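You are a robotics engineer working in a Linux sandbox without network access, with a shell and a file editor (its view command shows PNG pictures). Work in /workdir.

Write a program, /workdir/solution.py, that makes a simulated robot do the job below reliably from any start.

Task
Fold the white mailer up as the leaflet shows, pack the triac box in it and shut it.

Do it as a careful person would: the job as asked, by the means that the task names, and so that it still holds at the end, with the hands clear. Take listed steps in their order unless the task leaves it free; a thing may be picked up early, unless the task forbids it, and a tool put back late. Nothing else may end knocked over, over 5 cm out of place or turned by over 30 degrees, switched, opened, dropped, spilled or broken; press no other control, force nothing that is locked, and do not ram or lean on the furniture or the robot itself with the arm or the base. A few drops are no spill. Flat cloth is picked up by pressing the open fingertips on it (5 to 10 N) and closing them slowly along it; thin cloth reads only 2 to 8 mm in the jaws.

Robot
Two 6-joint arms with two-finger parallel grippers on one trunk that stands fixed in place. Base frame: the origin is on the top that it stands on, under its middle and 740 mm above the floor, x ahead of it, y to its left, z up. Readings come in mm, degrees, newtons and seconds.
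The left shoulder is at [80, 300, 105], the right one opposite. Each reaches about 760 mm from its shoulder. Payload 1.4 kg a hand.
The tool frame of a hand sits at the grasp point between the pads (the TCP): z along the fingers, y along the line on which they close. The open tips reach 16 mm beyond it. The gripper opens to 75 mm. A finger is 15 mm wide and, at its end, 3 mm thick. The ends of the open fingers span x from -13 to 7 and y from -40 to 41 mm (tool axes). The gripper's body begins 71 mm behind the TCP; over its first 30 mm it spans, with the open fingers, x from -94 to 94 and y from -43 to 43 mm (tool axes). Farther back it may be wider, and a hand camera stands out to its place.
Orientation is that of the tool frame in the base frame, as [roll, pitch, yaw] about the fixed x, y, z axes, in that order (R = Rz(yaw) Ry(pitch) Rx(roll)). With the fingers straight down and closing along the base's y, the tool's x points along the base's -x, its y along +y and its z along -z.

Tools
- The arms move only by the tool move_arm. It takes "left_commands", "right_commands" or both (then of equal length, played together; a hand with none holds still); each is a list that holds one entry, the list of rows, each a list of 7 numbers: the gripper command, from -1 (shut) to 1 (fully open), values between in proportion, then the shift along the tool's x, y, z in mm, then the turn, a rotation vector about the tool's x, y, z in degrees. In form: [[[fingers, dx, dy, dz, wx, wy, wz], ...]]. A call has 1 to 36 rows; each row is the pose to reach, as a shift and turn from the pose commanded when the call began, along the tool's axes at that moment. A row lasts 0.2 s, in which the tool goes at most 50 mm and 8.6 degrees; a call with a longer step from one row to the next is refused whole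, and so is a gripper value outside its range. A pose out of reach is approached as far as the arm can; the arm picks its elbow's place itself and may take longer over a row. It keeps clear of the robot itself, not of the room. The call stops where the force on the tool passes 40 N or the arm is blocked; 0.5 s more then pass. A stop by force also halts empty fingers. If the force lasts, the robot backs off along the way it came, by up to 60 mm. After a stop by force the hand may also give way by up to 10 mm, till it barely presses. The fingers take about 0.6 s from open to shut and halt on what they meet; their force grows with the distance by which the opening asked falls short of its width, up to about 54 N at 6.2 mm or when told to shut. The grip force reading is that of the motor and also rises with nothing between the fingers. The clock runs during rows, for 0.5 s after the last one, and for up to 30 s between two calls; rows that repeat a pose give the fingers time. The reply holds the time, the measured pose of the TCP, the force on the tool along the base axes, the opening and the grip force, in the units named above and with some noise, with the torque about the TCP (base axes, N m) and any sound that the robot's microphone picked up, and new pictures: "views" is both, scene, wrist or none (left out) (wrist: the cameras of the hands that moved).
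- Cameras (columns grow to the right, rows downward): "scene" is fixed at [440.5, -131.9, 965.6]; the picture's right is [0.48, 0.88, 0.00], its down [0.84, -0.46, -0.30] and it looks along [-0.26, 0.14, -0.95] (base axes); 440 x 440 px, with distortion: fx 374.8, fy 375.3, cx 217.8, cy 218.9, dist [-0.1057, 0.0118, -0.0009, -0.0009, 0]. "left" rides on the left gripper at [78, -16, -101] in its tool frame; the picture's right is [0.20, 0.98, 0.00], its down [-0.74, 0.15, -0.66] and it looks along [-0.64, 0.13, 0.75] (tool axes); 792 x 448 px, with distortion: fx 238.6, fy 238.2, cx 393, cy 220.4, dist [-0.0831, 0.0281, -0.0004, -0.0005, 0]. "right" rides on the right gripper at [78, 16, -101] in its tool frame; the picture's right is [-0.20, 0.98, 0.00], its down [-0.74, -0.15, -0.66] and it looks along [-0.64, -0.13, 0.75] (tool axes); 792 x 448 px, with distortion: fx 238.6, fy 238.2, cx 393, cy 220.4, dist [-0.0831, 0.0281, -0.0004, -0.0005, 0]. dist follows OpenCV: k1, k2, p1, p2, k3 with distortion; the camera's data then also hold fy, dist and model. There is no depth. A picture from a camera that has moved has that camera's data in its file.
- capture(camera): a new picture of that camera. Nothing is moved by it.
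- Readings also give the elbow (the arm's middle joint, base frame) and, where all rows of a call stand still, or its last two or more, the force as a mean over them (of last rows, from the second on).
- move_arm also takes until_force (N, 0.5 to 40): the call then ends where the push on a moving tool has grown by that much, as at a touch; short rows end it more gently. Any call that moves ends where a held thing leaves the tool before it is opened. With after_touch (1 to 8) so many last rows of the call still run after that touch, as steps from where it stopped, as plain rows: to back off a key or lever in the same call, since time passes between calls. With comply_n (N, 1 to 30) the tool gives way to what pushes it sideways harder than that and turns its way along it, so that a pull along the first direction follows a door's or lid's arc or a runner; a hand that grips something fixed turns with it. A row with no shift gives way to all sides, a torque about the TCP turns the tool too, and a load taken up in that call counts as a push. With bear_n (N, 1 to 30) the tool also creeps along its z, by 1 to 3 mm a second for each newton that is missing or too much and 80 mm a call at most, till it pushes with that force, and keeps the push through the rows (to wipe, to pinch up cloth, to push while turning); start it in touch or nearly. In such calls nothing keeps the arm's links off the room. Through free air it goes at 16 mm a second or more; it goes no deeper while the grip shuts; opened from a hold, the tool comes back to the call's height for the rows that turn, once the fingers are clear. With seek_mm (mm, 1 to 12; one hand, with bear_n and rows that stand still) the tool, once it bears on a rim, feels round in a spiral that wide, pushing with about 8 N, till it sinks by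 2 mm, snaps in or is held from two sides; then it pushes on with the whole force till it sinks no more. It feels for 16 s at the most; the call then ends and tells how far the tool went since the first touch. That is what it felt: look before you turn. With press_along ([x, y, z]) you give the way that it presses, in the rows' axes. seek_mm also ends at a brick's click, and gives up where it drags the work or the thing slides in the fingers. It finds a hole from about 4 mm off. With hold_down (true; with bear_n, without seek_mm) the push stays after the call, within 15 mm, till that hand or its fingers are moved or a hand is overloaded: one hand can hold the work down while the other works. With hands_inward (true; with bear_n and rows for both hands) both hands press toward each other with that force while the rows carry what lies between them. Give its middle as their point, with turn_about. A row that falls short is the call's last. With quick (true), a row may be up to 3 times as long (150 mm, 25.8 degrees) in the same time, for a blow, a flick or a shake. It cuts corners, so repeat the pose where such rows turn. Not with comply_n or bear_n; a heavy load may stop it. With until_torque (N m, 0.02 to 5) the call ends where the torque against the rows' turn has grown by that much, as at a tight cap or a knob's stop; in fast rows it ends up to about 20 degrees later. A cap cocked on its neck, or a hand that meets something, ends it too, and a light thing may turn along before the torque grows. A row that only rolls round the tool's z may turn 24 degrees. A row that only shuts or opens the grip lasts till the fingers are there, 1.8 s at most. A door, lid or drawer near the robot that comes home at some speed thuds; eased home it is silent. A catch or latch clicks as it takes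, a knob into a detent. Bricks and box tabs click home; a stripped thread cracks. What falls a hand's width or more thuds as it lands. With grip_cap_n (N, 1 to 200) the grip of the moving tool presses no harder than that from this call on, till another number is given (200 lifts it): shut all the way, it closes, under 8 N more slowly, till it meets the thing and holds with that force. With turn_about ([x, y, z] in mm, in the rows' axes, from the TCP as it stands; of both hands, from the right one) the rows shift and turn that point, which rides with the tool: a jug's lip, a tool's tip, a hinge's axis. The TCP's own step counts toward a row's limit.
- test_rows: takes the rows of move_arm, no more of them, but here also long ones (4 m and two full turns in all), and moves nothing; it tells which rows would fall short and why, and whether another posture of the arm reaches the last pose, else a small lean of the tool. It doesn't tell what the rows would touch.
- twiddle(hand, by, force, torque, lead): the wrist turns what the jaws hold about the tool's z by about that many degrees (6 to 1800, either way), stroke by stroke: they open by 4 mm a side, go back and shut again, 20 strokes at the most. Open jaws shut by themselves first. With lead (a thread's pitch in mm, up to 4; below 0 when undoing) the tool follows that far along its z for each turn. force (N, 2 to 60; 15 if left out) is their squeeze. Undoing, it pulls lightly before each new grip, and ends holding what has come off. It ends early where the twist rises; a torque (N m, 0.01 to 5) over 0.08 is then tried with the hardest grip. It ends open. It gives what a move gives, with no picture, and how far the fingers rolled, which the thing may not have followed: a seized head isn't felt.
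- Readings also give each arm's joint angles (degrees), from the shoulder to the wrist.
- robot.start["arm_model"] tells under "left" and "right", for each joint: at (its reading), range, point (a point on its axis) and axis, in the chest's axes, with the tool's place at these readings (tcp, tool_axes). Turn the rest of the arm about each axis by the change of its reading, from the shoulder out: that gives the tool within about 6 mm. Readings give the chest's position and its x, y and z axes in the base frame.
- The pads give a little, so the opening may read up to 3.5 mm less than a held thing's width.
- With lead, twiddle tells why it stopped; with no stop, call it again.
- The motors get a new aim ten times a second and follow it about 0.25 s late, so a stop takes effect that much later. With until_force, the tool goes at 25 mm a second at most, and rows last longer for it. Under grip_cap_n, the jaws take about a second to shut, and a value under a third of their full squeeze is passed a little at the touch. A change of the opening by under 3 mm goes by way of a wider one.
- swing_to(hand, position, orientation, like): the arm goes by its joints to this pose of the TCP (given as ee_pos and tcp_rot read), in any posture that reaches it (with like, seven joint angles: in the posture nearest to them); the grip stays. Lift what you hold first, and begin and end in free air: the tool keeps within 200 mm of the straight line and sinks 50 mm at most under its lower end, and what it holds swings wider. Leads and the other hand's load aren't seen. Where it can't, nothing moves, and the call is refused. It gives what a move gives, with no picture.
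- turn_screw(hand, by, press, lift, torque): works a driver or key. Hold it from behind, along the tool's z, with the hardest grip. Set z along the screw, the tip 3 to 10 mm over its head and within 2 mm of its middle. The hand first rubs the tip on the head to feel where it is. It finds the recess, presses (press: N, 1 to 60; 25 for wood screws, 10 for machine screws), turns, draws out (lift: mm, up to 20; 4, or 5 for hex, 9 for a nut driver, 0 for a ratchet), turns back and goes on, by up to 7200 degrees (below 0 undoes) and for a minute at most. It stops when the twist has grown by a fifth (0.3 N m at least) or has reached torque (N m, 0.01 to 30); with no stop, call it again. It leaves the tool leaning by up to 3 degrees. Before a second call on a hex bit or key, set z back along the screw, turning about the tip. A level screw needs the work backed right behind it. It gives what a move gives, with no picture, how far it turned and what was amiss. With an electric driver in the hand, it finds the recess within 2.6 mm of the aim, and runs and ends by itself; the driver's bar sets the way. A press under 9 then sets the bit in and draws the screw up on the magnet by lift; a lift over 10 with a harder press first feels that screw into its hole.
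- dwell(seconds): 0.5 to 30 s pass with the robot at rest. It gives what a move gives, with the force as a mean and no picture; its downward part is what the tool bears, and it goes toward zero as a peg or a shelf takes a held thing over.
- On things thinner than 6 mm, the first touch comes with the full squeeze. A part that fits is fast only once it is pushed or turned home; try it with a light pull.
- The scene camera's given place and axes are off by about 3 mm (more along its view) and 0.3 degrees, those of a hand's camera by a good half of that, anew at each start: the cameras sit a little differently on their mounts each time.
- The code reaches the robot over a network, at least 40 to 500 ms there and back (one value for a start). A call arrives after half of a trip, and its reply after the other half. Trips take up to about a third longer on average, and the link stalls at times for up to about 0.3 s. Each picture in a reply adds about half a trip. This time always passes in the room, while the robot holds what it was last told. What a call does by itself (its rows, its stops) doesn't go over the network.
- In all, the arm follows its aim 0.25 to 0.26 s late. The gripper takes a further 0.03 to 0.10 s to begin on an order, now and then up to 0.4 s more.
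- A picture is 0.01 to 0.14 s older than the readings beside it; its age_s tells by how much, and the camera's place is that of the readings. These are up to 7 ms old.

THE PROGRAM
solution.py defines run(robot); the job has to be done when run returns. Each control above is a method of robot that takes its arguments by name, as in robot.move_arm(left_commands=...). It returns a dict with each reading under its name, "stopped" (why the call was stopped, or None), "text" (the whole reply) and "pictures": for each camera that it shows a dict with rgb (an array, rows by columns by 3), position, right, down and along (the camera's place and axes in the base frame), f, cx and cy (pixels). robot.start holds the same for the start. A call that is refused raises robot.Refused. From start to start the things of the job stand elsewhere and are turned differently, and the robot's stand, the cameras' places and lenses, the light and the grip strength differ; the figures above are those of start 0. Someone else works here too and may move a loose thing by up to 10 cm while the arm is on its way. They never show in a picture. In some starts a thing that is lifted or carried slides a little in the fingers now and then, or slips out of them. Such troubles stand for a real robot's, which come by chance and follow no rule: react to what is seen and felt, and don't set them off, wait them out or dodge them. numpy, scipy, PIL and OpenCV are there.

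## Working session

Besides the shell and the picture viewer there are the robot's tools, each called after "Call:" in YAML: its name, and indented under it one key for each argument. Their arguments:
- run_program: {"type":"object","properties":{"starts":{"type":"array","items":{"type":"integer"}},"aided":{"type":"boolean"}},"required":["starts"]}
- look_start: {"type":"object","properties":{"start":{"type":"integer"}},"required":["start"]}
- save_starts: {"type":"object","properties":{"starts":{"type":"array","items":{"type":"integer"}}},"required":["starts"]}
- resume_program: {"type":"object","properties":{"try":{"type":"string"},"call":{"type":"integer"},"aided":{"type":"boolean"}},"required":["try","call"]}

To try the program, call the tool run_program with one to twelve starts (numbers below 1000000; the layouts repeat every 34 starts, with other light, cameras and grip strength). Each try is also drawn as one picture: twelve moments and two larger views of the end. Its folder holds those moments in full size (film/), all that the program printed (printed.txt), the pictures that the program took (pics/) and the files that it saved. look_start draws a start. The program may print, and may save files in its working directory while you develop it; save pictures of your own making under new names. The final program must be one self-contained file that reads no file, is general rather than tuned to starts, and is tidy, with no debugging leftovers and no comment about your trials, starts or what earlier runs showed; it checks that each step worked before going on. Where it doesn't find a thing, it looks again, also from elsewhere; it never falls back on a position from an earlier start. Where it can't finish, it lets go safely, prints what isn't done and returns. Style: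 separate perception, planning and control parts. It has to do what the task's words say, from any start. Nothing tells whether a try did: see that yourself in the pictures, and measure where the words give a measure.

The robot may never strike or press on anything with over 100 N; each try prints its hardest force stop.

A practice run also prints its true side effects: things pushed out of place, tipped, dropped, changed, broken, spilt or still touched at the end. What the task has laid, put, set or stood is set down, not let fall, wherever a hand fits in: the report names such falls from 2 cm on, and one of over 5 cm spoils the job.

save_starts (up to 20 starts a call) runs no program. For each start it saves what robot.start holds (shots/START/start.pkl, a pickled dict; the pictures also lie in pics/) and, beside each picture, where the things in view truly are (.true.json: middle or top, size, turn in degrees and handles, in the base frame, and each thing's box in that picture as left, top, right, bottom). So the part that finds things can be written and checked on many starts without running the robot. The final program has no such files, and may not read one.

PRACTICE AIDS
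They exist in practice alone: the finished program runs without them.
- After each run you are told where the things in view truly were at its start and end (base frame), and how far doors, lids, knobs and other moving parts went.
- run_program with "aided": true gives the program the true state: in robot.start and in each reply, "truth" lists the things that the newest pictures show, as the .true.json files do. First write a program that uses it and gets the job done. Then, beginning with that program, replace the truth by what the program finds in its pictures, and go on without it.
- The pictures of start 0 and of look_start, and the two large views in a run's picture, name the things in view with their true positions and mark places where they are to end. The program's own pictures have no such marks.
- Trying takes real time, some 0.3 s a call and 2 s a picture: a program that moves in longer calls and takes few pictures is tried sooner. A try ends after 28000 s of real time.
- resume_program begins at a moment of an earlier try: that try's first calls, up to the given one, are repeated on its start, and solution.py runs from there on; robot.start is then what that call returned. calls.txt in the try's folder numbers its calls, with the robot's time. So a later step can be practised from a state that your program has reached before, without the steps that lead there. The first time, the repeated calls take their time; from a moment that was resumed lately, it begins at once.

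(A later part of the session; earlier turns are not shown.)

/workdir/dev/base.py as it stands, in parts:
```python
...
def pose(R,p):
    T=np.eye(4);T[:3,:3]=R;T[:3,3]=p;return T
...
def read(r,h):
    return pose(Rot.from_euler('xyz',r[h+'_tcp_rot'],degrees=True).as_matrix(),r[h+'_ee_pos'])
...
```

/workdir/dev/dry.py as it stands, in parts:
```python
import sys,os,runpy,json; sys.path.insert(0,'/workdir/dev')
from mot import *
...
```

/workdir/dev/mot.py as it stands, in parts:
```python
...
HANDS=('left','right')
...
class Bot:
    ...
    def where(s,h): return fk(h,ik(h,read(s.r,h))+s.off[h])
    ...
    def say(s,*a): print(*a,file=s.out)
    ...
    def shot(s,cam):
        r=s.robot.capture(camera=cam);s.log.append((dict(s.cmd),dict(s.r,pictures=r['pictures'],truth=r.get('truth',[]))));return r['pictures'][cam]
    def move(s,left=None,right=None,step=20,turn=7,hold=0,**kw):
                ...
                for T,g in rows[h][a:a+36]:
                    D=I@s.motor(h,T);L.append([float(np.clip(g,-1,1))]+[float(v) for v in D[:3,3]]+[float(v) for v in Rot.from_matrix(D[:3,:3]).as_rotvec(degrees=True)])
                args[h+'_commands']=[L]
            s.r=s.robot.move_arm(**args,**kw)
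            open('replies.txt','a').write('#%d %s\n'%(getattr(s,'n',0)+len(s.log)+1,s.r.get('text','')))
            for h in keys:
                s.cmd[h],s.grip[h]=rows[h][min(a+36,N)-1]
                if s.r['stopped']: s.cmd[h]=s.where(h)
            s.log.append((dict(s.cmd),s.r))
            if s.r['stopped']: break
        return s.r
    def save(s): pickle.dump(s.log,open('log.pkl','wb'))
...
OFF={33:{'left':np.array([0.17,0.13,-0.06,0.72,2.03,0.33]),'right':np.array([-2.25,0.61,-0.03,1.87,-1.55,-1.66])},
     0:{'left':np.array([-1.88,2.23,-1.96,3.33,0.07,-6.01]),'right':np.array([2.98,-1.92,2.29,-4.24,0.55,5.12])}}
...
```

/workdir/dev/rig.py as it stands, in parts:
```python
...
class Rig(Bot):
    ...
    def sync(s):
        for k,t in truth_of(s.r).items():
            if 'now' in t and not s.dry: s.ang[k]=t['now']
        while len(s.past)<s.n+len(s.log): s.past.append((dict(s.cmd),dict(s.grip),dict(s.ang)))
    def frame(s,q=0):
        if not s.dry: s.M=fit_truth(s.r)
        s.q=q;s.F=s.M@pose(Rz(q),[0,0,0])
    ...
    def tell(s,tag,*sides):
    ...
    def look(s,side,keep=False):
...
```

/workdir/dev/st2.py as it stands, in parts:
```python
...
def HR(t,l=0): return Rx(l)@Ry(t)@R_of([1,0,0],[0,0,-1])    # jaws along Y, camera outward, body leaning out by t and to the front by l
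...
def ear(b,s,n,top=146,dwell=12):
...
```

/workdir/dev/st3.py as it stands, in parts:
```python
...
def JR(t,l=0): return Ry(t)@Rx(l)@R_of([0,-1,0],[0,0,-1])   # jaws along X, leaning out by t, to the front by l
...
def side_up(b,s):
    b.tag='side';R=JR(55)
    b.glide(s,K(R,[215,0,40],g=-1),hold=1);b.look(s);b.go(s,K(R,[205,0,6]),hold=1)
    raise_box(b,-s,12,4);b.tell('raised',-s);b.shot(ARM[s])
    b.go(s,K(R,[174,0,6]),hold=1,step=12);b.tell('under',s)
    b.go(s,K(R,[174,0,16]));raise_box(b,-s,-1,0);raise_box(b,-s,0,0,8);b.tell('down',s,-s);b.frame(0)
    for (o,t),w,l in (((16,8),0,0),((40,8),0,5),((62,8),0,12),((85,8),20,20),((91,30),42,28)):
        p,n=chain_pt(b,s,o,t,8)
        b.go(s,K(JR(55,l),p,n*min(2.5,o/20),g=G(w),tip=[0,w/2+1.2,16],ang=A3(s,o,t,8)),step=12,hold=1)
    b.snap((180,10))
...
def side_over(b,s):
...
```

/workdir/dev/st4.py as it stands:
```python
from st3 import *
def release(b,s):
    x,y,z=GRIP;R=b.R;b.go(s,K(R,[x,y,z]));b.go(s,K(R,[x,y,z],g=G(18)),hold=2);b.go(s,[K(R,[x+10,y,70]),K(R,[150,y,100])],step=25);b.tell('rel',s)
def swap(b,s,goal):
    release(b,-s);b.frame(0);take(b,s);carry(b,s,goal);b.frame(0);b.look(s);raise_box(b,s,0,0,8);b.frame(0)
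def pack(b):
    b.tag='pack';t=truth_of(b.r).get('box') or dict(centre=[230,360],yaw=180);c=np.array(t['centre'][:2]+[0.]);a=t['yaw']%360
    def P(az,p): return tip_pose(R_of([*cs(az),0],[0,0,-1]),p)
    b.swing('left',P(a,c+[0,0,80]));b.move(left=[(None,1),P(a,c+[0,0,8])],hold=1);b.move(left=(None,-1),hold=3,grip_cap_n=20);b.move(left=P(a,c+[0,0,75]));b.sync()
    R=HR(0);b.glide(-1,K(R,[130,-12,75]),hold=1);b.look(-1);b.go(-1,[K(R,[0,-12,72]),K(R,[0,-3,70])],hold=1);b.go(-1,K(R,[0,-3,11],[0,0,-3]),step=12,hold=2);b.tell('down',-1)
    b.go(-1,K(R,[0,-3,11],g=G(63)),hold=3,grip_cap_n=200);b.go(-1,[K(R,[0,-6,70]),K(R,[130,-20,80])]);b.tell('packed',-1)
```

```bash
cd /workdir && python - <<'E'
s=open('dev/mot.py').read()
s=s.replace("            s.log.append((dict(s.cmd),s.r))\n            if s.r['stopped']: break","""            if 'force' in (s.r['stopped'] or ''): s.cmd={h:s.where(h) for h in HANDS}
            if 'out of reach' in s.r.get('text',''): s.say('REACH')
            s.log.append((dict(s.cmd),s.r))
            if s.r['stopped']: break""")
open('dev/mot.py','w').write(s)
s=open('dev/st3.py').read()
s=s.replace("b.tag='side';R=JR(55)","b.tag='side';R=Rz(15)@JR(54)").replace("b.look(s);b.go(s,K(R,[205,0,6]),hold=1)","b.look(s)").replace("b.tell('raised',-s);b.shot(ARM[s])","b.tell('raised',-s)").replace("b.go(s,K(R,[174,0,6]),hold=1,step=12)","b.go(s,[K(R,[215,0,8]),K(R,[174,0,7])],hold=1,step=12)").replace("[215,0,40]","[220,0,40]")
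s=s.replace("b.go(s,K(JR(55,l),p,","b.go(s,K(Rz(15*(o<70))@JR(54,l),p,")
open('dev/st3.py','w').write(s)
E
cat > solution.py <<'E'
import sys; sys.path.insert(0,'/workdir/dev')
from st4 import *
def run(robot):
    b=Rig(robot,OFF[33],(34,119))
    if b.dry: b.M=pose(Rz(268),[244,-40,0])
    try:
        b.frame(0);b.R=HR(40);b.look(1);b.tell('start');assert b.ang['lo']>85
        b.go(-1,K(JR(20,30),[170,-20,100]));swap(b,-1,(250,45,270));ear(b,1,'fe');ear(b,1,'be');b.frame(0);side_up(b,1);side_over(b,1)
        b.go(1,K(JR(20,30),[170,-20,100]));release(b,-1);b.shot('scene');b.sync();b.frame(0);pack(b);b.shot('scene');b.sync();b.tell('end')
    finally: b.save()
E
python dev/dry.py 33 | sed 's/..fing.F[-+][01].//; s/l.fing.F+0 li+8.//;' | awk 'NF>5' | grep -E 'lim|post|cam|body|HANDS'
```

```text
start [170 -20 100] rfe-1] r.body[rfe+6]
be [121  79  22]  r.fing[rw-1] r.body[rw+3]
level [85 -7 18]  r.fing[rfe-1 ro-1 rt-1 ri-1] cmd:r-post 17
```

Call:
resume_program:
  try: "034_start33"
  call: 119
  aided: true

```text
start 33: the program ran to its end; ended at 464 s after 68 calls; force stops 0; side effects: none; picture: runs/035_start33/film.png
truly, at the start (base frame, mm): white mailer middle [252.0, -7.0, 2.0], turned 89.0 degrees; triac box middle [228.0, 252.0, 14.0], turned -118.0 degrees; white mailer inside top [248.0, -7.0, 3.0], turned 89.0 degrees; white mailer right inner wall middle [256.0, 159.0, 2.0], turned to 0.0 degrees (shut 90.0, open 0.0); white mailer left inner wall middle [248.0, -174.0, 2.0], turned to 0.0 degrees (shut 90.0, open 0.0); white mailer left front ear middle [324.0, -116.0, 2.0], turned to -0.0 degrees (shut 90.0, open 0.0); white mailer right front ear middle [329.0, 98.0, 2.0], turned to -0.0 degrees (shut 90.0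, open 0.0); white mailer left wall top middle [249.0, -147.0, 2.0], turned to -0.0 degrees (shut 90.0, open 0.0); white mailer right wall top middle [256.0, 132.0, 2.0], turned to 0.0 degrees (shut 90.0, open 0.0); white mailer left outer wall middle [249.0, -120.0, 2.0], turned to -0.0 degrees (shut 90.0, open 0.0); white mailer right outer wall middle [255.0, 105.0, 2.0], turned to -0.0 degrees (shut 90.0, open 0.0); white mailer left back ear middle [175.0, -112.0, 2.0], turned to 0.0 degrees (shut 90.0, open 0.0); white mailer right back ear middle [181.0, 102.0, 2.0], turned to 0.0 degrees (shut 90.0, open 0.0); white mailer front wall middle [327.0, -9.0, 2.0], turned to 0.0 degrees (shut 90.0, open 0.0); white mailer right lid wing middle [104.0, 91.0, 2.0], turned to 0.0 degrees (shut 90.0, open 0.0); white mailer left lid wing middle [99.0, -98.0, 2.0], turned to 0.0 degrees (shut 90.0, open 0.0)
truly, at the end (base frame, mm): white mailer middle [244.0, 23.0, 2.0], turned -92.0 degrees; triac box middle [241.0, 25.0, 17.0], turned 89.0 degrees; white mailer inside top [248.0, 23.0, 3.0], turned -92.0 degrees; white mailer left wall top middle [247.0, 108.0, 50.0], turned to 82.2 degrees (shut 90.0, open 0.0); white mailer left outer wall middle [247.0, 111.0, 26.0], turned to 89.4 degrees (shut 90.0, open 0.0); white mailer left inner wall middle [247.0, 104.0, 27.0], turned to 96.8 degrees (shut 90.0, open 0.0); white mailer left lid wing middle [304.0, 115.0, 101.0], turned to 1.3 degrees (shut 90.0, open 0.0); white mailer left back ear middle [278.0, 107.0, 25.0], turned to 89.4 degrees (shut 90.0, open 0.0); white mailer right wall top middle [241.0, -62.0, 50.0], turned to 80.6 degrees (shut 90.0, open 0.0); white mailer right lid wing middle [298.0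, -73.0, 100.0], turned to -0.3 degrees (shut 90.0, open 0.0); white mailer right outer wall middle [241.0, -66.0, 26.0], turned to 89.5 degrees (shut 90.0, open 0.0); white mailer right inner wall middle [241.0, -59.0, 27.0], turned to 98.4 degrees (shut 90.0, open 0.0); white mailer front wall middle [193.0, 25.0, 25.0], turned to 90.0 degrees (shut 90.0, open 0.0); white mailer lid middle [301.0, 21.0, 99.0], turned to 0.2 degrees (shut 90.0, open 0.0); white mailer back wall middle [297.0, 21.0, 26.0], turned to 86.5 degrees (shut 90.0, open 0.0); white mailer tuck flap middle [305.0, 20.0, 169.0], turned to 0.0 degrees (shut 90.0, open 0.0)
truly, parts that move: white mailer right inner wall turns from 90 (shut) to 0 (open) degrees: 0 at the start, 0 to 108.5 on the way, 98.4 at the end; white mailer left inner wall turns from 90 (shut) to 0 (open) degrees: 0 at the start, 0 to 104.7 on the way, 96.8 at the end; white mailer left front ear turns from 90 (shut) to 0 (open) degrees: -0 at the start, -0 to 93.2 on the way, 89.4 at the end; white mailer right front ear turns from 90 (shut) to 0 (open) degrees: -0 at the start, -8.9 to 157.6 on the way, 89.4 at the end; white mailer left wall top turns from 90 (shut) to 0 (open) degrees: -0 at the start, -0 to 99.2 on the way, 82.2 at the end; white mailer right wall top turns from 90 (shut) to 0 (open) degrees: 0 at the start, 0 to 98.2 on the way, 80.6 at the end; white mailer left outer wall turns from 90 (shut) to 0 (open) degrees: -0 at the start, -0 to 90.6 on the way, 89.4 at the end; white mailer right outer wall turns from 90 (shut) to 0 (open) degrees: -0 at the start, -0 to 90.6 on the way, 89.5 at the end
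```

```bash
cd /workdir && ./o
```

```text
03:15:39
look right 41 91 [-1.   3.9  1.3]
start #120 M0,0,0°t0| F91 B86 lfe89 rfe-9 lbe89 rbe-13 lo89 lt82 li97  
rel #124 r[149 -52 97] e[-1 1 -3] F[1 -1 -2] w18 M-3,-4,-1°t0|  
look left 203 300 [-0.1 -2.7  2. ]
take #128 l[41 -51 27] e[1 1 1] F[0 -1 0] w2 M0,1,0°t0|  
carry #129 l[41 -53 26] e[1 -1 0] F[0 -1 1] w2 M2,-2,0°t0|  
look left 76 137 [ 1.5 -2.2 -0.3]
look right 85 153 [-4.2 -1.7  2.9]
a90 #135 r[89 -15 24] e[-1 -4 0] F[2 -2 -1] w0 M0,0,0°t1| rfe91  
a146 #136 r[54 -29 24] e[0 -4 1] F[1 1 0] w0 M0,0,0°t1| rfe157  
dwell #137 r[54 -29 24] e[-1 -4 1] F[1 1 0] w0 M0,0,0°t1|  
free #138 r[151 -1 69] e[1 -1 -1] F[0 -1 -2] w0 M0,0,0°t1| rfe94  
look right 89 181 [ 0.8 -4.4 -1.6]
a90 #142 r[87 11 27] e[-2 -3 1] F[2 0 0] w0 M0,0,0°t0| rbe91  
a146 #143 r[54 28 26] e[0 1 1] F[1 -1 0] w0 M0,0,0°t0| rbe143  
dwell #144 r[54 28 27] e[0 2 1] F[0 0 -1] w0 M0,0,0°t0|  
free #145 r[149 1 71] e[-1 1 1] F[-1 0 1] w0 M0,0,0°t0| rbe86  
look right 138 287 [-7.5 -5.2 -0.1]
raised#148 l[43 -54 35] e[3 -2 -3] F[-1 -1 -2] w2 M-1,-1,0°t3|  
under #149 r[175 1 6] e[1 1 -1] F[2 0 0] w0 M-5,-2,1°t2| ro3  
down #152 r[175 1 13] e[1 1 -3] F[2 0 -1] w0 l[45 -56 25] e[5 -4 -1] F[4 -1 11] w2 M-3,-1,1°t0| ro9 rt6 ri5  
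a62 #158 r[53 -9 73] e[-2 -2 3] F[0 2 3] w56 M0,0,0°t0| rbe92 ro91 rt52 ri12  
a84 #159 r[52 -9 51] e[2 -2 -5] F[0 1 2] w53 M0,0,0°t0| rbe90 rt89  
a106 #160 r[53 -8 40] e[2 -1 -1] F[1 -1 4] w46 M0,0,0°t0| ro88 rt98 ri22  
a123 #161 r[56 -8 31] e[2 -1 -2] F[1 0 3] w37 M0,0,0°t0| ri39  
a139 #162 r[59 -7 28] e[-1 0 2] F[-1 1 3] w31 M0,0,0°t0| rfe91 ri46  
a153 #163 r[62 -8 24] e[-4 -1 2] F[-2 1 0] w28 M0,0,0°t0| rfe89 ri56  
pinch #164 r[79 -6 26] e[-3 1 5] F[0 -1 3] w19 M0,0,0°t0| rfe91 ro90 rt78 ri88  
rock #165 r[81 -5 25] e[-3 2 3] F[-3 -2 4] w10 M1,0,0°t0| rt70 ri108  
level #166 r[82 -6 24] e[-2 1 2] F[1 -1 1] w9 M1,0,0°t0| rt75 ri105  
push #167 r[82 -9 21] e[-3 -2 3] F[1 -2 18] w9 M1,0,0°t0| rfe89 rt81 ri100   heard: click
open #169 r[82 -6 24] e[-3 1 6] F[1 -1 0] w26 M1,0,0°t0|  
free #170 r[91 -24 78] e[1 1 -2] F[0 0 -1] w26 M1,0,0°t0|  
rel #175 l[150 -53 99] e[0 0 -1] F[-1 0 0] w17 M3,1,0°t0|  
look left 3 23 [-0.3 -1.7  0.2]
down #184 l[1 -6 12] e[1 -3 1] F[-3 1 3] w51 M0,0,0°t0|  
packed#186 l[128 -21 79] e[-2 -1 -1] F[-1 1 1] w63 M0,0,0°t0|  
end #187 M0,0,0°t0|  
```

```bash
cd /workdir; ls; ls dev; wc -l dev/*.py; cat solution.py; cat dev/rig.py
```

```text
dev
o
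pics
runs
shots
solution.py
start0
v
__pycache__
base.py
cal_008_start0_left.pkl
cal_008_start0_right.pkl
cal_008_start33_left.pkl
cal_008_start33_right.pkl
calib1.pkl
calib1.py
calib2.py
dry.py
env.py
env_S.pkl
geo.py
hist.py
kin.py
lay.py
model.py
mosaic.py
mot.py
portrait.py
rect.py
rig.py
show.py
snaps.py
st0.py
st1.py
st2.py
st3.py
st4.py
track.py
   68 dev/base.py
   18 dev/calib1.py
   36 dev/calib2.py
   29 dev/dry.py
   24 dev/env.py
   87 dev/geo.py
    7 dev/hist.py
   19 dev/kin.py
    7 dev/lay.py
   98 dev/model.py
   23 dev/mosaic.py
  104 dev/mot.py
   19 dev/portrait.py
   21 dev/rect.py
   92 dev/rig.py
   16 dev/show.py
   12 dev/snaps.py
   29 dev/st0.py
   62 dev/st1.py
   33 dev/st2.py
   35 dev/st3.py
   11 dev/st4.py
   95 dev/track.py
  945 total
import sys; sys.path.insert(0,'/workdir/dev')
from st4 import *
def run(robot):
    b=Rig(robot,OFF[33],(34,119))
    if b.dry: b.M=pose(Rz(268),[244,-40,0])
    try:
        b.frame(0);b.R=HR(40);b.look(1);b.tell('start');assert b.ang['lo']>85
        b.go(-1,K(JR(20,30),[170,-20,100]));swap(b,-1,(250,45,270));ear(b,1,'fe');ear(b,1,'be');b.frame(0);side_up(b,1);side_over(b,1)
        b.go(1,K(JR(20,30),[170,-20,100]));release(b,-1);b.shot('scene');b.sync();b.frame(0);pack(b);b.shot('scene');b.sync();b.tell('end')
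    finally: b.save()
from mot import *
import geo,glob,os,track
ARM={1:'right',-1:'left'}
def Rx(a): return rotv([a,0,0])
def Ry(a): return rotv([0,a,0])
def Rz(a): return rotv([0,0,a])
def cs(a): return np.cos(np.radians(a)),np.sin(np.radians(a))
def K(R,p,F=(0,0,0),g=None,tip=TIP,ang=None): return dict(R=R,p=np.array(p,float),F=np.array(F,float),g=g,tip=np.array(tip,float),ang=ang)
def fit_truth(r):
    t=truth_of(r);A=[];B=[]
    for k,p in (('F',(0,-51.5)),('B',(0,51.5)),('lo',(-88.1,0)),('ro',(88.1,0))):
        if k in t: A.append(p);B.append(t[k]['pivot'][:2])
    A.append((0,0));B.append(t['M']['centre'][:2]);A=np.array(A,float);B=np.array(B,float)
    a=A-A.mean(0);b=B-B.mean(0);y0=np.radians(t['M']['yaw'])
    yaw=np.degrees(np.arctan2((a[:,0]*b[:,1]-a[:,1]*b[:,0]).sum()+1e4*np.sin(y0),(a*b).sum()+1e4*np.cos(y0)))
    R=Rz(yaw);return pose(R,np.r_[B.mean(0)-R[:2,:2]@A.mean(0),0])
MOUNT={'left':np.array([.9,-1.3,1.1,.07,.14,.05]),'right':np.array([.5,-1.5,1.,0,0,0])}
class Rig(Bot):
    def __init__(s,robot,off,resume=None):
        cmd=grip=None;s.past=[]
        if resume:
            s.past=pickle.load(open(glob.glob('/workdir/runs/%03d_*'%resume[0])[0]+'/log.pkl','rb'))[:resume[1]]
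            cmd,grip,ang=s.past[-1][:3];cmd=dict(cmd);grip=dict(grip)
        super().__init__(robot,cmd,grip,off);s.dry=type(robot).__name__=='Dry';s.want=dict(s.cmd);s.ang=dict(ang) if resume else {};s.pics=[];s.tip={h:TIP for h in HANDS}
        s.n=len(s.past);s.F=pose(Rz(-90),[230,0,0]);s.M=s.F;s.q=0;s.E={h:np.eye(4) for h in HANDS};s.tag='';s.last=''
    def sync(s):
        for k,t in truth_of(s.r).items():
            if 'now' in t and not s.dry: s.ang[k]=t['now']
        while len(s.past)<s.n+len(s.log): s.past.append((dict(s.cmd),dict(s.grip),dict(s.ang)))
    def frame(s,q=0):
        if not s.dry: s.M=fit_truth(s.r)
        s.q=q;s.F=s.M@pose(Rz(q),[0,0,0])
    def world(s,side,k):
        m=np.diag([side,1,1.]);f=np.diag([1,side,1.])
        return s.E[ARM[side]]@s.F@tip_pose(m@k['R']@f,m@k['p'],f@k['tip']),s.F[:3,:3]@m@k['F'],f@k['tip']
    def keys(s,side,ks):
        h=ARM[side];out=[];g=s.grip[h]
        for k in ks if isinstance(ks,list) else [ks]:
            T,F,tip=s.world(side,k);g=g if k['g'] is None else k['g'];s.want[h]=T;s.tip[h]=tip
            out.append((loaded(h,T,F,tip) if not np.isnan(ik(h,T)).any() else T,g))
            if s.dry:
                if k['ang']: s.ang.update(k['ang'])
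                s.check({**s.grip,h:g},k['p'],{**s.cmd,h:out[-1][0]})
        return out
    def check(s,grip,p,cmd):
        w={h:(g+1)*37.5 for h,g in grip.items()};t=geo.report(s.want,w,s.M,s.ang)
        import re;t+=''.join(' cmd:'+x for x in re.findall(r'HANDS \d+|.-post \d+|.\.lim',geo.report(cmd,w)))
        if t!=s.last: s.say('  ',s.tag,np.round(p).astype(int) if len(p) else '',t)
        s.last=t
    def go(s,side,ks,**kw):
        s.move(**{ARM[side]:s.keys(side,ks)},**kw);s.sync()
        for _ in range(2):
            if 'held thing' in (s.r['stopped'] or ''): s.say('again');s.move(**{ARM[side]:s.keys(side,ks[-1] if isinstance(ks,list) else ks)},**kw);s.sync()
    def both(s,kr,kl,**kw):
        s.move(right=s.keys(1,kr),left=s.keys(-1,kl),**kw);s.sync()
    def glide(s,side,k,**kw):
        h=ARM[side];(T,g),=s.keys(side,k);a=ik(h,s.cmd[h]);b=ik(h,T);n=int(abs(b-a).max()/6)+2
        s.move(**{h:[(fk(h,a+(b-a)*u),s.grip[h]+(g-s.grip[h])*u) for u in np.linspace(0,1,n)[1:]]},step=45,turn=8.3,**kw);s.sync()
    def wait(s,t):
        if not s.dry: s.r=s.robot.dwell(seconds=t);s.log.append((dict(s.cmd),s.r));s.sync()
    def tell(s,tag,*sides):
        s.tag=tag
        if s.dry: return
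        r=s.r;Fi=inv(s.F);txt='%-6s#%d'%(tag,len(s.past))
        for side in sides:
            h=ARM[side];m=np.diag([side,1,1.]);Fh=Fi@inv(s.E[h]);p=m@geo.tf(Fh@s.where(h),s.tip[h]);e=p-m@geo.tf(Fh@s.want[h],s.tip[h])
            txt+=' %s%s e%s F%s w%d'%(h[0],np.round(p).astype(int),np.round(e).astype(int),np.round(m@Fi[:3,:3]@r[h+'_force']).astype(int),r[h+'_grip_width'])
        t=truth_of(r);D=inv(s.M)@fit_truth(r) if 'M' in t else np.eye(4)
        txt+=' M%d,%d,%d°t%d|'%(round(D[0,3]),round(D[1,3]),round(np.degrees(np.arctan2(D[1,0],D[0,0]))),t['M']['tilt']) if 'M' in t else ''
        seen=getattr(s,'seen',{})
        for k in SHORT.values():
            if k in t and abs(t[k]['now']-seen.get(k,0))>1.5: txt+=' %s%d'%(k,round(t[k]['now']));seen[k]=t[k]['now']
        s.seen=seen
        s.say(txt.replace('[ ','[').replace('  ',' ').replace('  ',' '),(r['stopped'] or '')[:70],r.get('sound') or '',*[l for l in r['text'].split('\n') if 'sound' in l or 'heard' in l])
    def look(s,side,keep=False):
        h=ARM[side]
        if s.dry: return
        c=s.shot(h);r=s.r;s.sync();tr=s.log[-1][1]
        if 'M' in truth_of(tr): r['truth']=tr['truth']+[t for t in r.get('truth',[]) if t['name'] not in [u['name'] for u in tr['truth']]];s.sync()
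        Ts={k:s.where(k) for k in HANDS};Tc=track.nudge(Ts[h]@inv(read(r,h))@track.campose(c),MOUNT[h])
        v=track.View(c,Tc,track.robot_mask(c,Tc,Ts,{k:r[k+'_grip_width'] for k in HANDS},h));M=fit_truth(r)
        f=track.refine(v,track.slide(v,M,s.ang,10,2,2,2),s.ang,cam_sd=(2.5,.7))
        if not keep: s.M=M;s.F=M@pose(Rz(s.q),[0,0,0])
        if f['good']>40: s.E[h]=Tc@inv(f['T'])@inv(M)
        p=geo.tf(Ts[h],TIP);s.say('look',h,f['good'],f['n'],geo.tf(s.E[h],p)-p)
        cv2.imwrite('fit%03d.png'%len(s.past),track.overlay(v,f))
    def snap(s,*views):
        Ts=s.want if s.dry else {h:inv(s.E[h])@s.where(h) for h in HANDS};ws={h:(g+1)*37.5 if s.dry else s.r[h+'_grip_width'] for h,g in s.grip.items()}
        M=s.M if s.dry else fit_truth(s.r)
        s.pics.append((s.tag,dict(Ts),ws,M,dict(s.ang),views or ((200,25),)))
    def save(s):
        s.sync();pickle.dump(s.past,open('log.pkl','wb'));pickle.dump(s.pics,open('snaps.pkl','wb'))
```

```bash
cd /workdir; cat dev/base.py dev/mot.py dev/model.py
```

```text
import numpy as np, cv2
from scipy.spatial.transform import Rotation as Rot
np.set_printoptions(precision=1,suppress=True,linewidth=170)
def unit(v):
    v=np.asarray(v,float); return v/np.linalg.norm(v)
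def pose(R,p):
    T=np.eye(4);T[:3,:3]=R;T[:3,3]=p;return T
def inv(T):
    return pose(T[:3,:3].T,-T[:3,:3].T@T[:3,3])
def rotv(v): return Rot.from_rotvec(np.asarray(v,float),degrees=True).as_matrix()
def R_of(x,z):
    z=unit(z);x=np.array(x,float);x=unit(x-z*(x@z))
    return np.c_[x,np.cross(z,x),z]
def turn(a,p,deg):
    R=rotv(np.asarray(a,float)*deg);p=np.asarray(p,float);return pose(R,p-R@p)
PTS=np.array([[60,0,64],[80,0,105],[80,0,369],[325,0,429],[399,0,429],[434,0,429.]])
Q0=np.array([0,0,90,0,90,0.])
LO=np.array([-148,-88,2,-88,2,-118.]);HI=np.array([173,118,175,88,178,118.])
def chain(side):
    s=1 if side=='left' else -1
    return PTS+[0,300*s,0],np.array([[0,0,-s],[0,1,0],[0,1,0],[0,1,0],[0,0,s],[-s,0,0.]]),pose([[0,0,1],[0,1,0],[-1,0,0]],[565.3,300*s,385])
def fk(side,q,links=False):
    P,A,T=chain(side);M=np.eye(4);L=[]
    for p,a,d in zip(P,A,np.asarray(q)-Q0):
        M=M@turn(a,p,d);L.append(M)
    return (M@T,L) if links else M@T
def ik(side,T):
    s=1 if side=='left' else -1
    R=T[:3,:3];w=T[:3,3]-166.3*R[:,2]-44*R[:,0]-[60,300*s,105]
    yaw=np.arctan2(w[1],w[0]);c,sn=np.cos(yaw),np.sin(yaw)
    Rl=np.array([[c,sn,0],[-sn,c,0],[0,0,1]])@R
    z=Rl[:,2];side_a=np.arcsin(np.clip(z[1],-1,1));pitch=np.arctan2(-z[2],z[0])
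    if pitch<-np.pi/2: pitch+=2*np.pi
    B=rotv([0,np.degrees(pitch),0])@rotv([0,0,np.degrees(side_a)])
    y=B.T@Rl[:,1];roll=np.arctan2(y[2],y[1])
    u=np.hypot(w[0],w[1])-20-74*np.cos(pitch);h=w[2]+74*np.sin(pitch)
    l1,l2=264,np.hypot(245,60);d=np.hypot(u,h)
    ce=(d*d-l1*l1-l2*l2)/(2*l1*l2)
    if abs(ce)>1: return np.full(6,np.nan)
    e=np.arccos(ce);q2=np.arctan2(u,h)-np.arctan2(l2*np.sin(e),l1+l2*np.cos(e))
    q3=e+np.arctan2(60,245)
    q4=pitch-(q2+q3-np.pi/2)
    return np.degrees([-s*yaw,q2,q3,q4,np.pi/2+s*side_a,-s*roll])
def margin(side,T):
    q=ik(side,T)
    return -999 if np.isnan(q).any() else min((q-LO).min(),(HI-q).min())
def read(r,h):
    return pose(Rot.from_euler('xyz',r[h+'_tcp_rot'],degrees=True).as_matrix(),r[h+'_ee_pos'])
def swing(robot,h,T):
    q=ik(h,T)
    return robot.swing_to(hand=h,position=[float(v) for v in T[:3,3]],orientation=[float(v) for v in Rot.from_matrix(T[:3,:3]).as_euler('xyz',degrees=True)])
CAM={'left':pose(np.array([[0.20,0.98,0],[-0.74,0.15,-0.66],[-0.64,0.13,0.75]]).T,[78,-16,-101]),
     'right':pose(np.array([[-0.20,0.98,0],[-0.74,-0.15,-0.66],[-0.64,-0.13,0.75]]).T,[78,16,-101])}
for k in CAM: CAM[k][:3,:3]=Rot.from_matrix(CAM[k][:3,:3]).as_matrix()
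if __name__=='__main__':
    import pickle
    s=pickle.load(open('/workdir/shots/0/start.pkl','rb'))
    for h in ('left','right'):
        print(ik(h,read(s,h)),s[h+'_joint angles'])
        q=np.array([30,10,100,40,70,50.]);print(ik(h,fk(h,q)))
    print(fk('left',[46.3, 2.0,100.5, 69.7, 98.0, 45.8]))
def jac(side,q,pt=None):
    P,A,_=chain(side);T,L=fk(side,q,True);J=np.zeros((6,6));pt=T[:3,3] if pt is None else pt
    for i in range(6):
        a=L[i][:3,:3]@A[i];p=L[i][:3,:3]@P[i]+L[i][:3,3]
        J[:3,i]=np.cross(a,pt-p);J[3:,i]=a
    return J
def joints(r,h): return np.delete(np.array(r[h+'_joint angles'],float),2)
from base import *
import pickle
HANDS=('left','right')
SHORT={'front wall':'F','back wall':'B','lid':'L','tuck flap':'T','left front ear':'lfe','right front ear':'rfe','left back ear':'lbe','right back ear':'rbe',
 'left outer wall':'lo','right outer wall':'ro','left wall top':'lt','right wall top':'rt','left inner wall':'li','right inner wall':'ri','left lid wing':'lw','right lid wing':'rw'}
def truth_of(r):
    out={}
    for t in r.get('truth',[]):
        n=t['name']
        if n=='white mailer': out['M']=t
        elif n=='triac box': out['box']=t
        elif n.startswith('white mailer ') and n[13:] in SHORT: out[SHORT[n[13:]]]=t
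    return out
def true_frame(r):
    t=truth_of(r)['M'];c=t['centre']
    return pose(rotv([0,0,t['yaw']]),[c[0],c[1],0])
def tstr(r):
    t=truth_of(r);s=''
    if 'M' in t: s+='M %s y%s t%s |'%([int(v) for v in t['M']['centre']],t['M']['yaw'],t['M']['tilt'])
    for k in SHORT.values():
        if k in t and abs(t[k]['now'])>0.5: s+=' %s%d'%(k,t[k]['now'])
    return s
def between(A,B,u):
    rv=Rot.from_matrix(A[:3,:3].T@B[:3,:3]).as_rotvec(degrees=True)
    return pose(A[:3,:3]@rotv(rv*u),A[:3,3]+(B[:3,3]-A[:3,3])*u)
def gap(A,B):
    return np.linalg.norm(A[:3,3]-B[:3,3]),np.degrees(Rot.from_matrix(A[:3,:3].T@B[:3,:3]).magnitude())
def shifted(T,d):
    T=T.copy();T[:3,3]+=d;return T
TIP=np.array([0,0,16.])
def tip_pose(R,p,tip=TIP): return pose(R,np.asarray(p,float)-R@tip)
class Bot:
    def __init__(s,robot,cmd=None,grip=None,off=None):
        s.robot=robot;s.r=robot.start;s.log=[]
        s.off=off or {h:np.zeros(6) for h in HANDS}
        s.out=open('out.txt','w',buffering=1)
        s.cmd=cmd or {h:s.where(h) for h in HANDS}
        s.grip=grip or {h:s.r[h+'_grip_width']/37.5-1 for h in HANDS}
        s.grip={h:float(np.clip(g,-1,1)) for h,g in s.grip.items()}
        s.F=np.eye(4)
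    def where(s,h): return fk(h,ik(h,read(s.r,h))+s.off[h])
    def motor(s,h,T):
        q=ik(h,T)-s.off[h]
        if np.isnan(q).any() or (q<LO).any() or (q>HI).any(): s.say('LIMIT',h,q)
        return fk(h,q)
    def say(s,*a): print(*a,file=s.out)
    def note(s,tag,hands=HANDS):
        r=s.r;Fi=inv(s.F);txt='%-7s #%d'%(tag,len(s.log))
        for h in hands:
            T=Fi@s.where(h);C=Fi@s.cmd[h]
            txt+=' %s tip%s cmd-%s F%s'%(h[0],T[:3,3]+T[:3,:3]@TIP,C[:3,3]+C[:3,:3]@TIP-T[:3,3]-T[:3,:3]@TIP,Fi[:3,:3]@np.array(r[h+'_force']))
        snd=[l for l in r['text'].split('\n') if 'sound' in l or 'heard' in l]
        s.say(txt,tstr(r),r['stopped'] or '',*snd)
    def swing(s,h,T):
        a=ik(h,s.cmd[h]);b=ik(h,T);n=int(abs(b-a).max()/6)+2
        return s.move(**{h:[fk(h,a+(b-a)*u) for u in np.linspace(0,1,n)[1:]]},step=45,turn=8.3)
    def shot(s,cam):
        r=s.robot.capture(camera=cam);s.log.append((dict(s.cmd),dict(s.r,pictures=r['pictures'],truth=r.get('truth',[]))));return r['pictures'][cam]
    def move(s,left=None,right=None,step=20,turn=7,hold=0,**kw):
        """left/right: list of poses or (pose,grip); played together key by key"""
        keys={h:k for h,k in (('left',left),('right',right)) if k is not None}
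        for h in keys:
            if not isinstance(keys[h],list): keys[h]=[keys[h]]
        n=max(len(k) for k in keys.values());rows={h:[] for h in keys};cur={h:(s.cmd[h],s.grip[h]) for h in keys}
        for i in range(n):
            nxt={}
            for h,k in keys.items():
                e=k[min(i,len(k)-1)];nxt[h]=e if isinstance(e,tuple) else (e,cur[h][1])
                if nxt[h][0] is None: nxt[h]=(cur[h][0],nxt[h][1])
            m=max(max(np.ceil(gap(cur[h][0],nxt[h][0])[0]/step-1e-6),np.ceil(gap(cur[h][0],nxt[h][0])[1]/turn-1e-6),1) for h in keys)
            for j in range(1,int(m)+1):
                for h in keys: rows[h].append((between(cur[h][0],nxt[h][0],j/m),cur[h][1]+(nxt[h][1]-cur[h][1])*j/m))
            cur=nxt
        for h in keys: rows[h]+=[rows[h][-1]]*hold
        N=len(next(iter(rows.values())))
        for a in range(0,N,36):
            args={}
            for h in keys:
                I=inv(s.motor(h,s.cmd[h]));L=[]
                for T,g in rows[h][a:a+36]:
                    D=I@s.motor(h,T);L.append([float(np.clip(g,-1,1))]+[float(v) for v in D[:3,3]]+[float(v) for v in Rot.from_matrix(D[:3,:3]).as_rotvec(degrees=True)])
                args[h+'_commands']=[L]
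            s.r=s.robot.move_arm(**args,**kw)
            open('replies.txt','a').write('#%d %s\n'%(getattr(s,'n',0)+len(s.log)+1,s.r.get('text','')))
            for h in keys:
                s.cmd[h],s.grip[h]=rows[h][min(a+36,N)-1]
                if s.r['stopped']: s.cmd[h]=s.where(h)
            if 'force' in (s.r['stopped'] or ''): s.cmd={h:s.where(h) for h in HANDS}
            if 'out of reach' in s.r.get('text',''): s.say('REACH')
            s.log.append((dict(s.cmd),s.r))
            if s.r['stopped']: break
        return s.r
    def save(s): pickle.dump(s.log,open('log.pkl','wb'))
def hand_R(az,tilt,roll=0,lean=0):
    """fingers pointing down, tipped by tilt toward azimuth az; roll about the fingers"""
    return rotv([0,0,az])@rotv([0,-tilt,0])@rotv([lean,0,0])@np.diag([-1.,1,-1])@rotv([0,0,roll])

OFF={33:{'left':np.array([0.17,0.13,-0.06,0.72,2.03,0.33]),'right':np.array([-2.25,0.61,-0.03,1.87,-1.55,-1.66])},
     0:{'left':np.array([-1.88,2.23,-1.96,3.33,0.07,-6.01]),'right':np.array([2.98,-1.92,2.29,-4.24,0.55,5.12])}}
STIFF=np.array([80,80,80,10,10,10.])
def loaded(h,T,F,tip=TIP,Mo=(0,0,0)):
    """pose to command so that the hand rests at T while it pushes with F at its tip"""
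    q=ik(h,T);J=jac(h,q,T[:3,3]+T[:3,:3]@tip)
    return fk(h,q+np.degrees(J.T@np.r_[np.asarray(F)/1000,Mo]/STIFF))
from base import *
from scipy.ndimage import map_coordinates
def mirror(P): return [(-x,y) for x,y in P]
def flipy(P): return [(x,-y) for x,y in P]
EAR=[(85,54.5),(129.5,54.5),(132.5,57.5),(132.5,81.5),(108,96.6),(85,97.2)]
WING=[(76.7,102.5),(82,103),(90,106.7),(97.5,112.6),(104.3,120.5),(110.3,130.3),(116.3,144),(116.3,178.5),(76.7,193.3)]
OUTER=[(88.1,-52.8),(136.2,-52.8),(136.2,52.8),(88.1,52.8)]
TOP=[(136.2,-48),(143.2,-48),(143.2,48),(136.2,48)]
INNER=[(143.2,-48),(189.5,-45.5),(189.5,45.5),(143.2,48)]
NOTCH=[(11*np.cos(a),-100+11*np.sin(a)) for a in np.radians([180,144,108,72,36,0])]
TUCK=[(72.5,199),(72.5,223),(70,232),(64,239),(55,241.5)]
# name: parent, hinge point, axis, outline (starts and ends on the hinge)
PANELS={
 'base':(None,None,None,[(-88.1,-51.5),(88.1,-51.5),(88.1,51.5),(-88.1,51.5)]),
 'F':('base',(0,-51.5),(-1,0),[(-85,-51.5),(-85,-100)]+NOTCH+[(85,-100),(85,-51.5)]),
 'B':('base',(0,51.5),(1,0),[(85,51.5),(85,99.6),(-85,99.6),(-85,51.5)]),
 'L':('B',(0,99.6),(1,0),[(76.7,99.6),(76.7,199),(-76.7,199),(-76.7,99.6)]),
 'T':('L',(0,199),(1,0),TUCK+mirror(TUCK)[::-1]),
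}
for s,k in ((1,'r'),(-1,'l')):
    m=(lambda P:P) if s>0 else mirror
    PANELS[k+'fe']=('F',(85*s,0),(0,-s),m(flipy(EAR)))
    PANELS[k+'be']=('B',(85*s,0),(0,-s),m(EAR))
    PANELS[k+'o']=('base',(88.1*s,0),(0,-s),m(OUTER))
    PANELS[k+'t']=(k+'o',(136.2*s,0),(0,-s),m(TOP))
    PANELS[k+'i']=(k+'t',(143.2*s,0),(0,-s),m(INNER))
    PANELS[k+'w']=('L',(76.7*s,0),(0,-s),m(WING))
NAMES=list(PANELS)
def panel_poses(ang):
    T={'base':np.eye(4)}
    for n,(par,p,a,_) in PANELS.items():
        if par: T[n]=T[par]@turn([*a,0],[*p,1.5],ang.get(n,0))
    return T
def inside(poly,P):
    poly=np.asarray(poly,float);a=poly;b=np.roll(poly,-1,0);x=P[:,0,None];y=P[:,1,None]
    with np.errstate(all='ignore'):
        c=((a[:,1]>y)!=(b[:,1]>y))&(x<(b[:,0]-a[:,0])*(y-a[:,1])/(b[:,1]-a[:,1])+a[:,0])
    return c.sum(1)%2==1
def rim_points(step=4):
    out=[]
    for k,n in enumerate(NAMES):
        poly=np.array(PANELS[n][3],float)
        for a,b in zip(poly,np.roll(poly,-1,0)):
            L=np.linalg.norm(b-a);t=(b-a)/L;m=max(1,int(round(L/step)))
            P=a+np.outer((np.arange(m)+.5)/m,b-a);nn=np.array([t[1],-t[0]])
            if inside(poly,((a+b)/2+0.2*nn)[None])[0]: nn=-nn
            near=np.zeros(m,int)
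            for d,code in ((4,1),(0.3,2)):
                for o in NAMES:
                    if o!=n: near[inside(PANELS[o][3],P+d*nn)]=code
            for p,c in zip(P,near): out.append([k,*p,*t,*nn,c])
    return np.array(out)
RIM=rim_points()
def campose(c): return pose(Rot.from_matrix(np.c_[c['right'],c['down'],c['along']]).as_matrix(),c['position'])
def proj(c,T,P):
    Q=(np.asarray(P,float)-T[:3,3])@T[:3,:3];z=np.maximum(Q[...,2],1e-3);x=np.clip(Q[...,0]/z,-2.3,2.3);y=np.clip(Q[...,1]/z,-2.3,2.3)
    k1,k2,p1,p2,k3=c['dist'];r2=x*x+y*y;d=1+k1*r2+k2*r2*r2+k3*r2**3
    return np.stack([c['f']*(x*d+2*p1*x*y+p2*(r2+2*x*x))+c['cx'],c['fy']*(y*d+p1*(r2+2*y*y)+2*p2*x*y)+c['cy']],-1)
def sample(im,uv):
    uv=np.asarray(uv,np.float32);sh=uv.shape[:-1];f=uv.reshape(-1,2);n=len(f);w=1000
    g=np.zeros(((n+w-1)//w*w,2),np.float32);g[:n]=f;g=g.reshape(-1,w,2)
    o=cv2.remap(im,g,None,cv2.INTER_LINEAR,borderMode=cv2.BORDER_REPLICATE)
    return o.reshape(-1,*im.shape[2:])[:n].reshape(*sh,*im.shape[2:])
def nudge(T,d):
    return T@pose(rotv(d[3:]),d[:3])
def fit_flat(c,T,coarse=True):
    red=c['rgb'][...,0].astype(np.float32);rgb=c['rgb'].astype(np.float32);H,W=red.shape
    S=RIM[RIM[:,7]==0];P=np.c_[S[:,1:3],np.full(len(S),3.)];N=np.c_[S[:,5:7],np.zeros(len(S))];Tn=np.c_[S[:,3:5],np.zeros(len(S))]
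    def geo(T):
        uv=proj(c,T,P);t=proj(c,T,P+Tn*.2)-uv;n=np.c_[t[:,1],-t[:,0]];n/=np.linalg.norm(n,axis=1)[:,None]+1e-9
        n*=np.sign(((proj(c,T,P+N*.2)-uv)*n).sum(1))[:,None]
        ok=(uv[:,0]>4)&(uv[:,0]<W-5)&(uv[:,1]>4)&(uv[:,1]<H-5)
        return uv,n,ok
    if coarse:
        lg=np.log(red+20)
        for sig,rng,st in ((4,7,1.4),(2,1.5,0.5)):
            g=cv2.GaussianBlur(lg,(0,0),sig);G=np.dstack([cv2.Sobel(g,cv2.CV_32F,1,0),cv2.Sobel(g,cv2.CV_32F,0,1)])*sig/8
            best=(-1,T)
            for rx in np.arange(-rng,rng+.01,st):
                for ry in np.arange(-rng,rng+.01,st):
                    for rz in np.arange(-rng,rng+.01,st*2):
                        T2=nudge(T,[0,0,0,rx,ry,rz]);uv,n,ok=geo(T2)
                        sc=(np.clip(-(sample(G,uv)*n).sum(1),-.1,.2)*ok).sum()
                        if sc>best[0]: best=(sc,T2)
            T=best[1]
    for rad in (10,8,6,4,3,2.5,2,2):
        uv,n,ok=geo(T);off=np.arange(-rad-1,rad+1.01,.5)
        pr=sample(red,uv[:,None]+off[:,None]*n[:,None]);g=pr[:,:-4]-pr[:,4:];o=off[2:-2]
        k=np.clip(g.argmax(1),1,len(o)-2);i=np.arange(len(k));a,b,d=g[i,k-1],g[i,k],g[i,k+1]
        e=o[k]+.25*np.clip((a-d)/np.minimum(a-2*b+d,-1e-6),-1,1)
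        cin=sample(rgb,uv+(e[:,None]-2.5)*n);cout=sample(rgb,uv+(e[:,None]+3)*n)
        ok&=(b>12)&(cin[:,0]>.8*cin[:,2])&(cout[:,2]>1.25*cout[:,0])
        for it in range(3):
            tgt=uv+e[:,None]*n;u0=proj(c,T,P);r=((tgt-u0)*n).sum(1)
            J=np.stack([((proj(c,nudge(T,np.eye(6)[j]*.01),P)-u0)*n).sum(1)/.01 for j in range(6)],1)
            w=ok/(1+(r/(rad*.25))**2)
            T=nudge(T,np.linalg.solve(J.T@(J*w[:,None])+np.diag([.002]*3+[.02]*3),J.T@(w*r)))
    return T,ok&(abs(r)<1),r,uv
```

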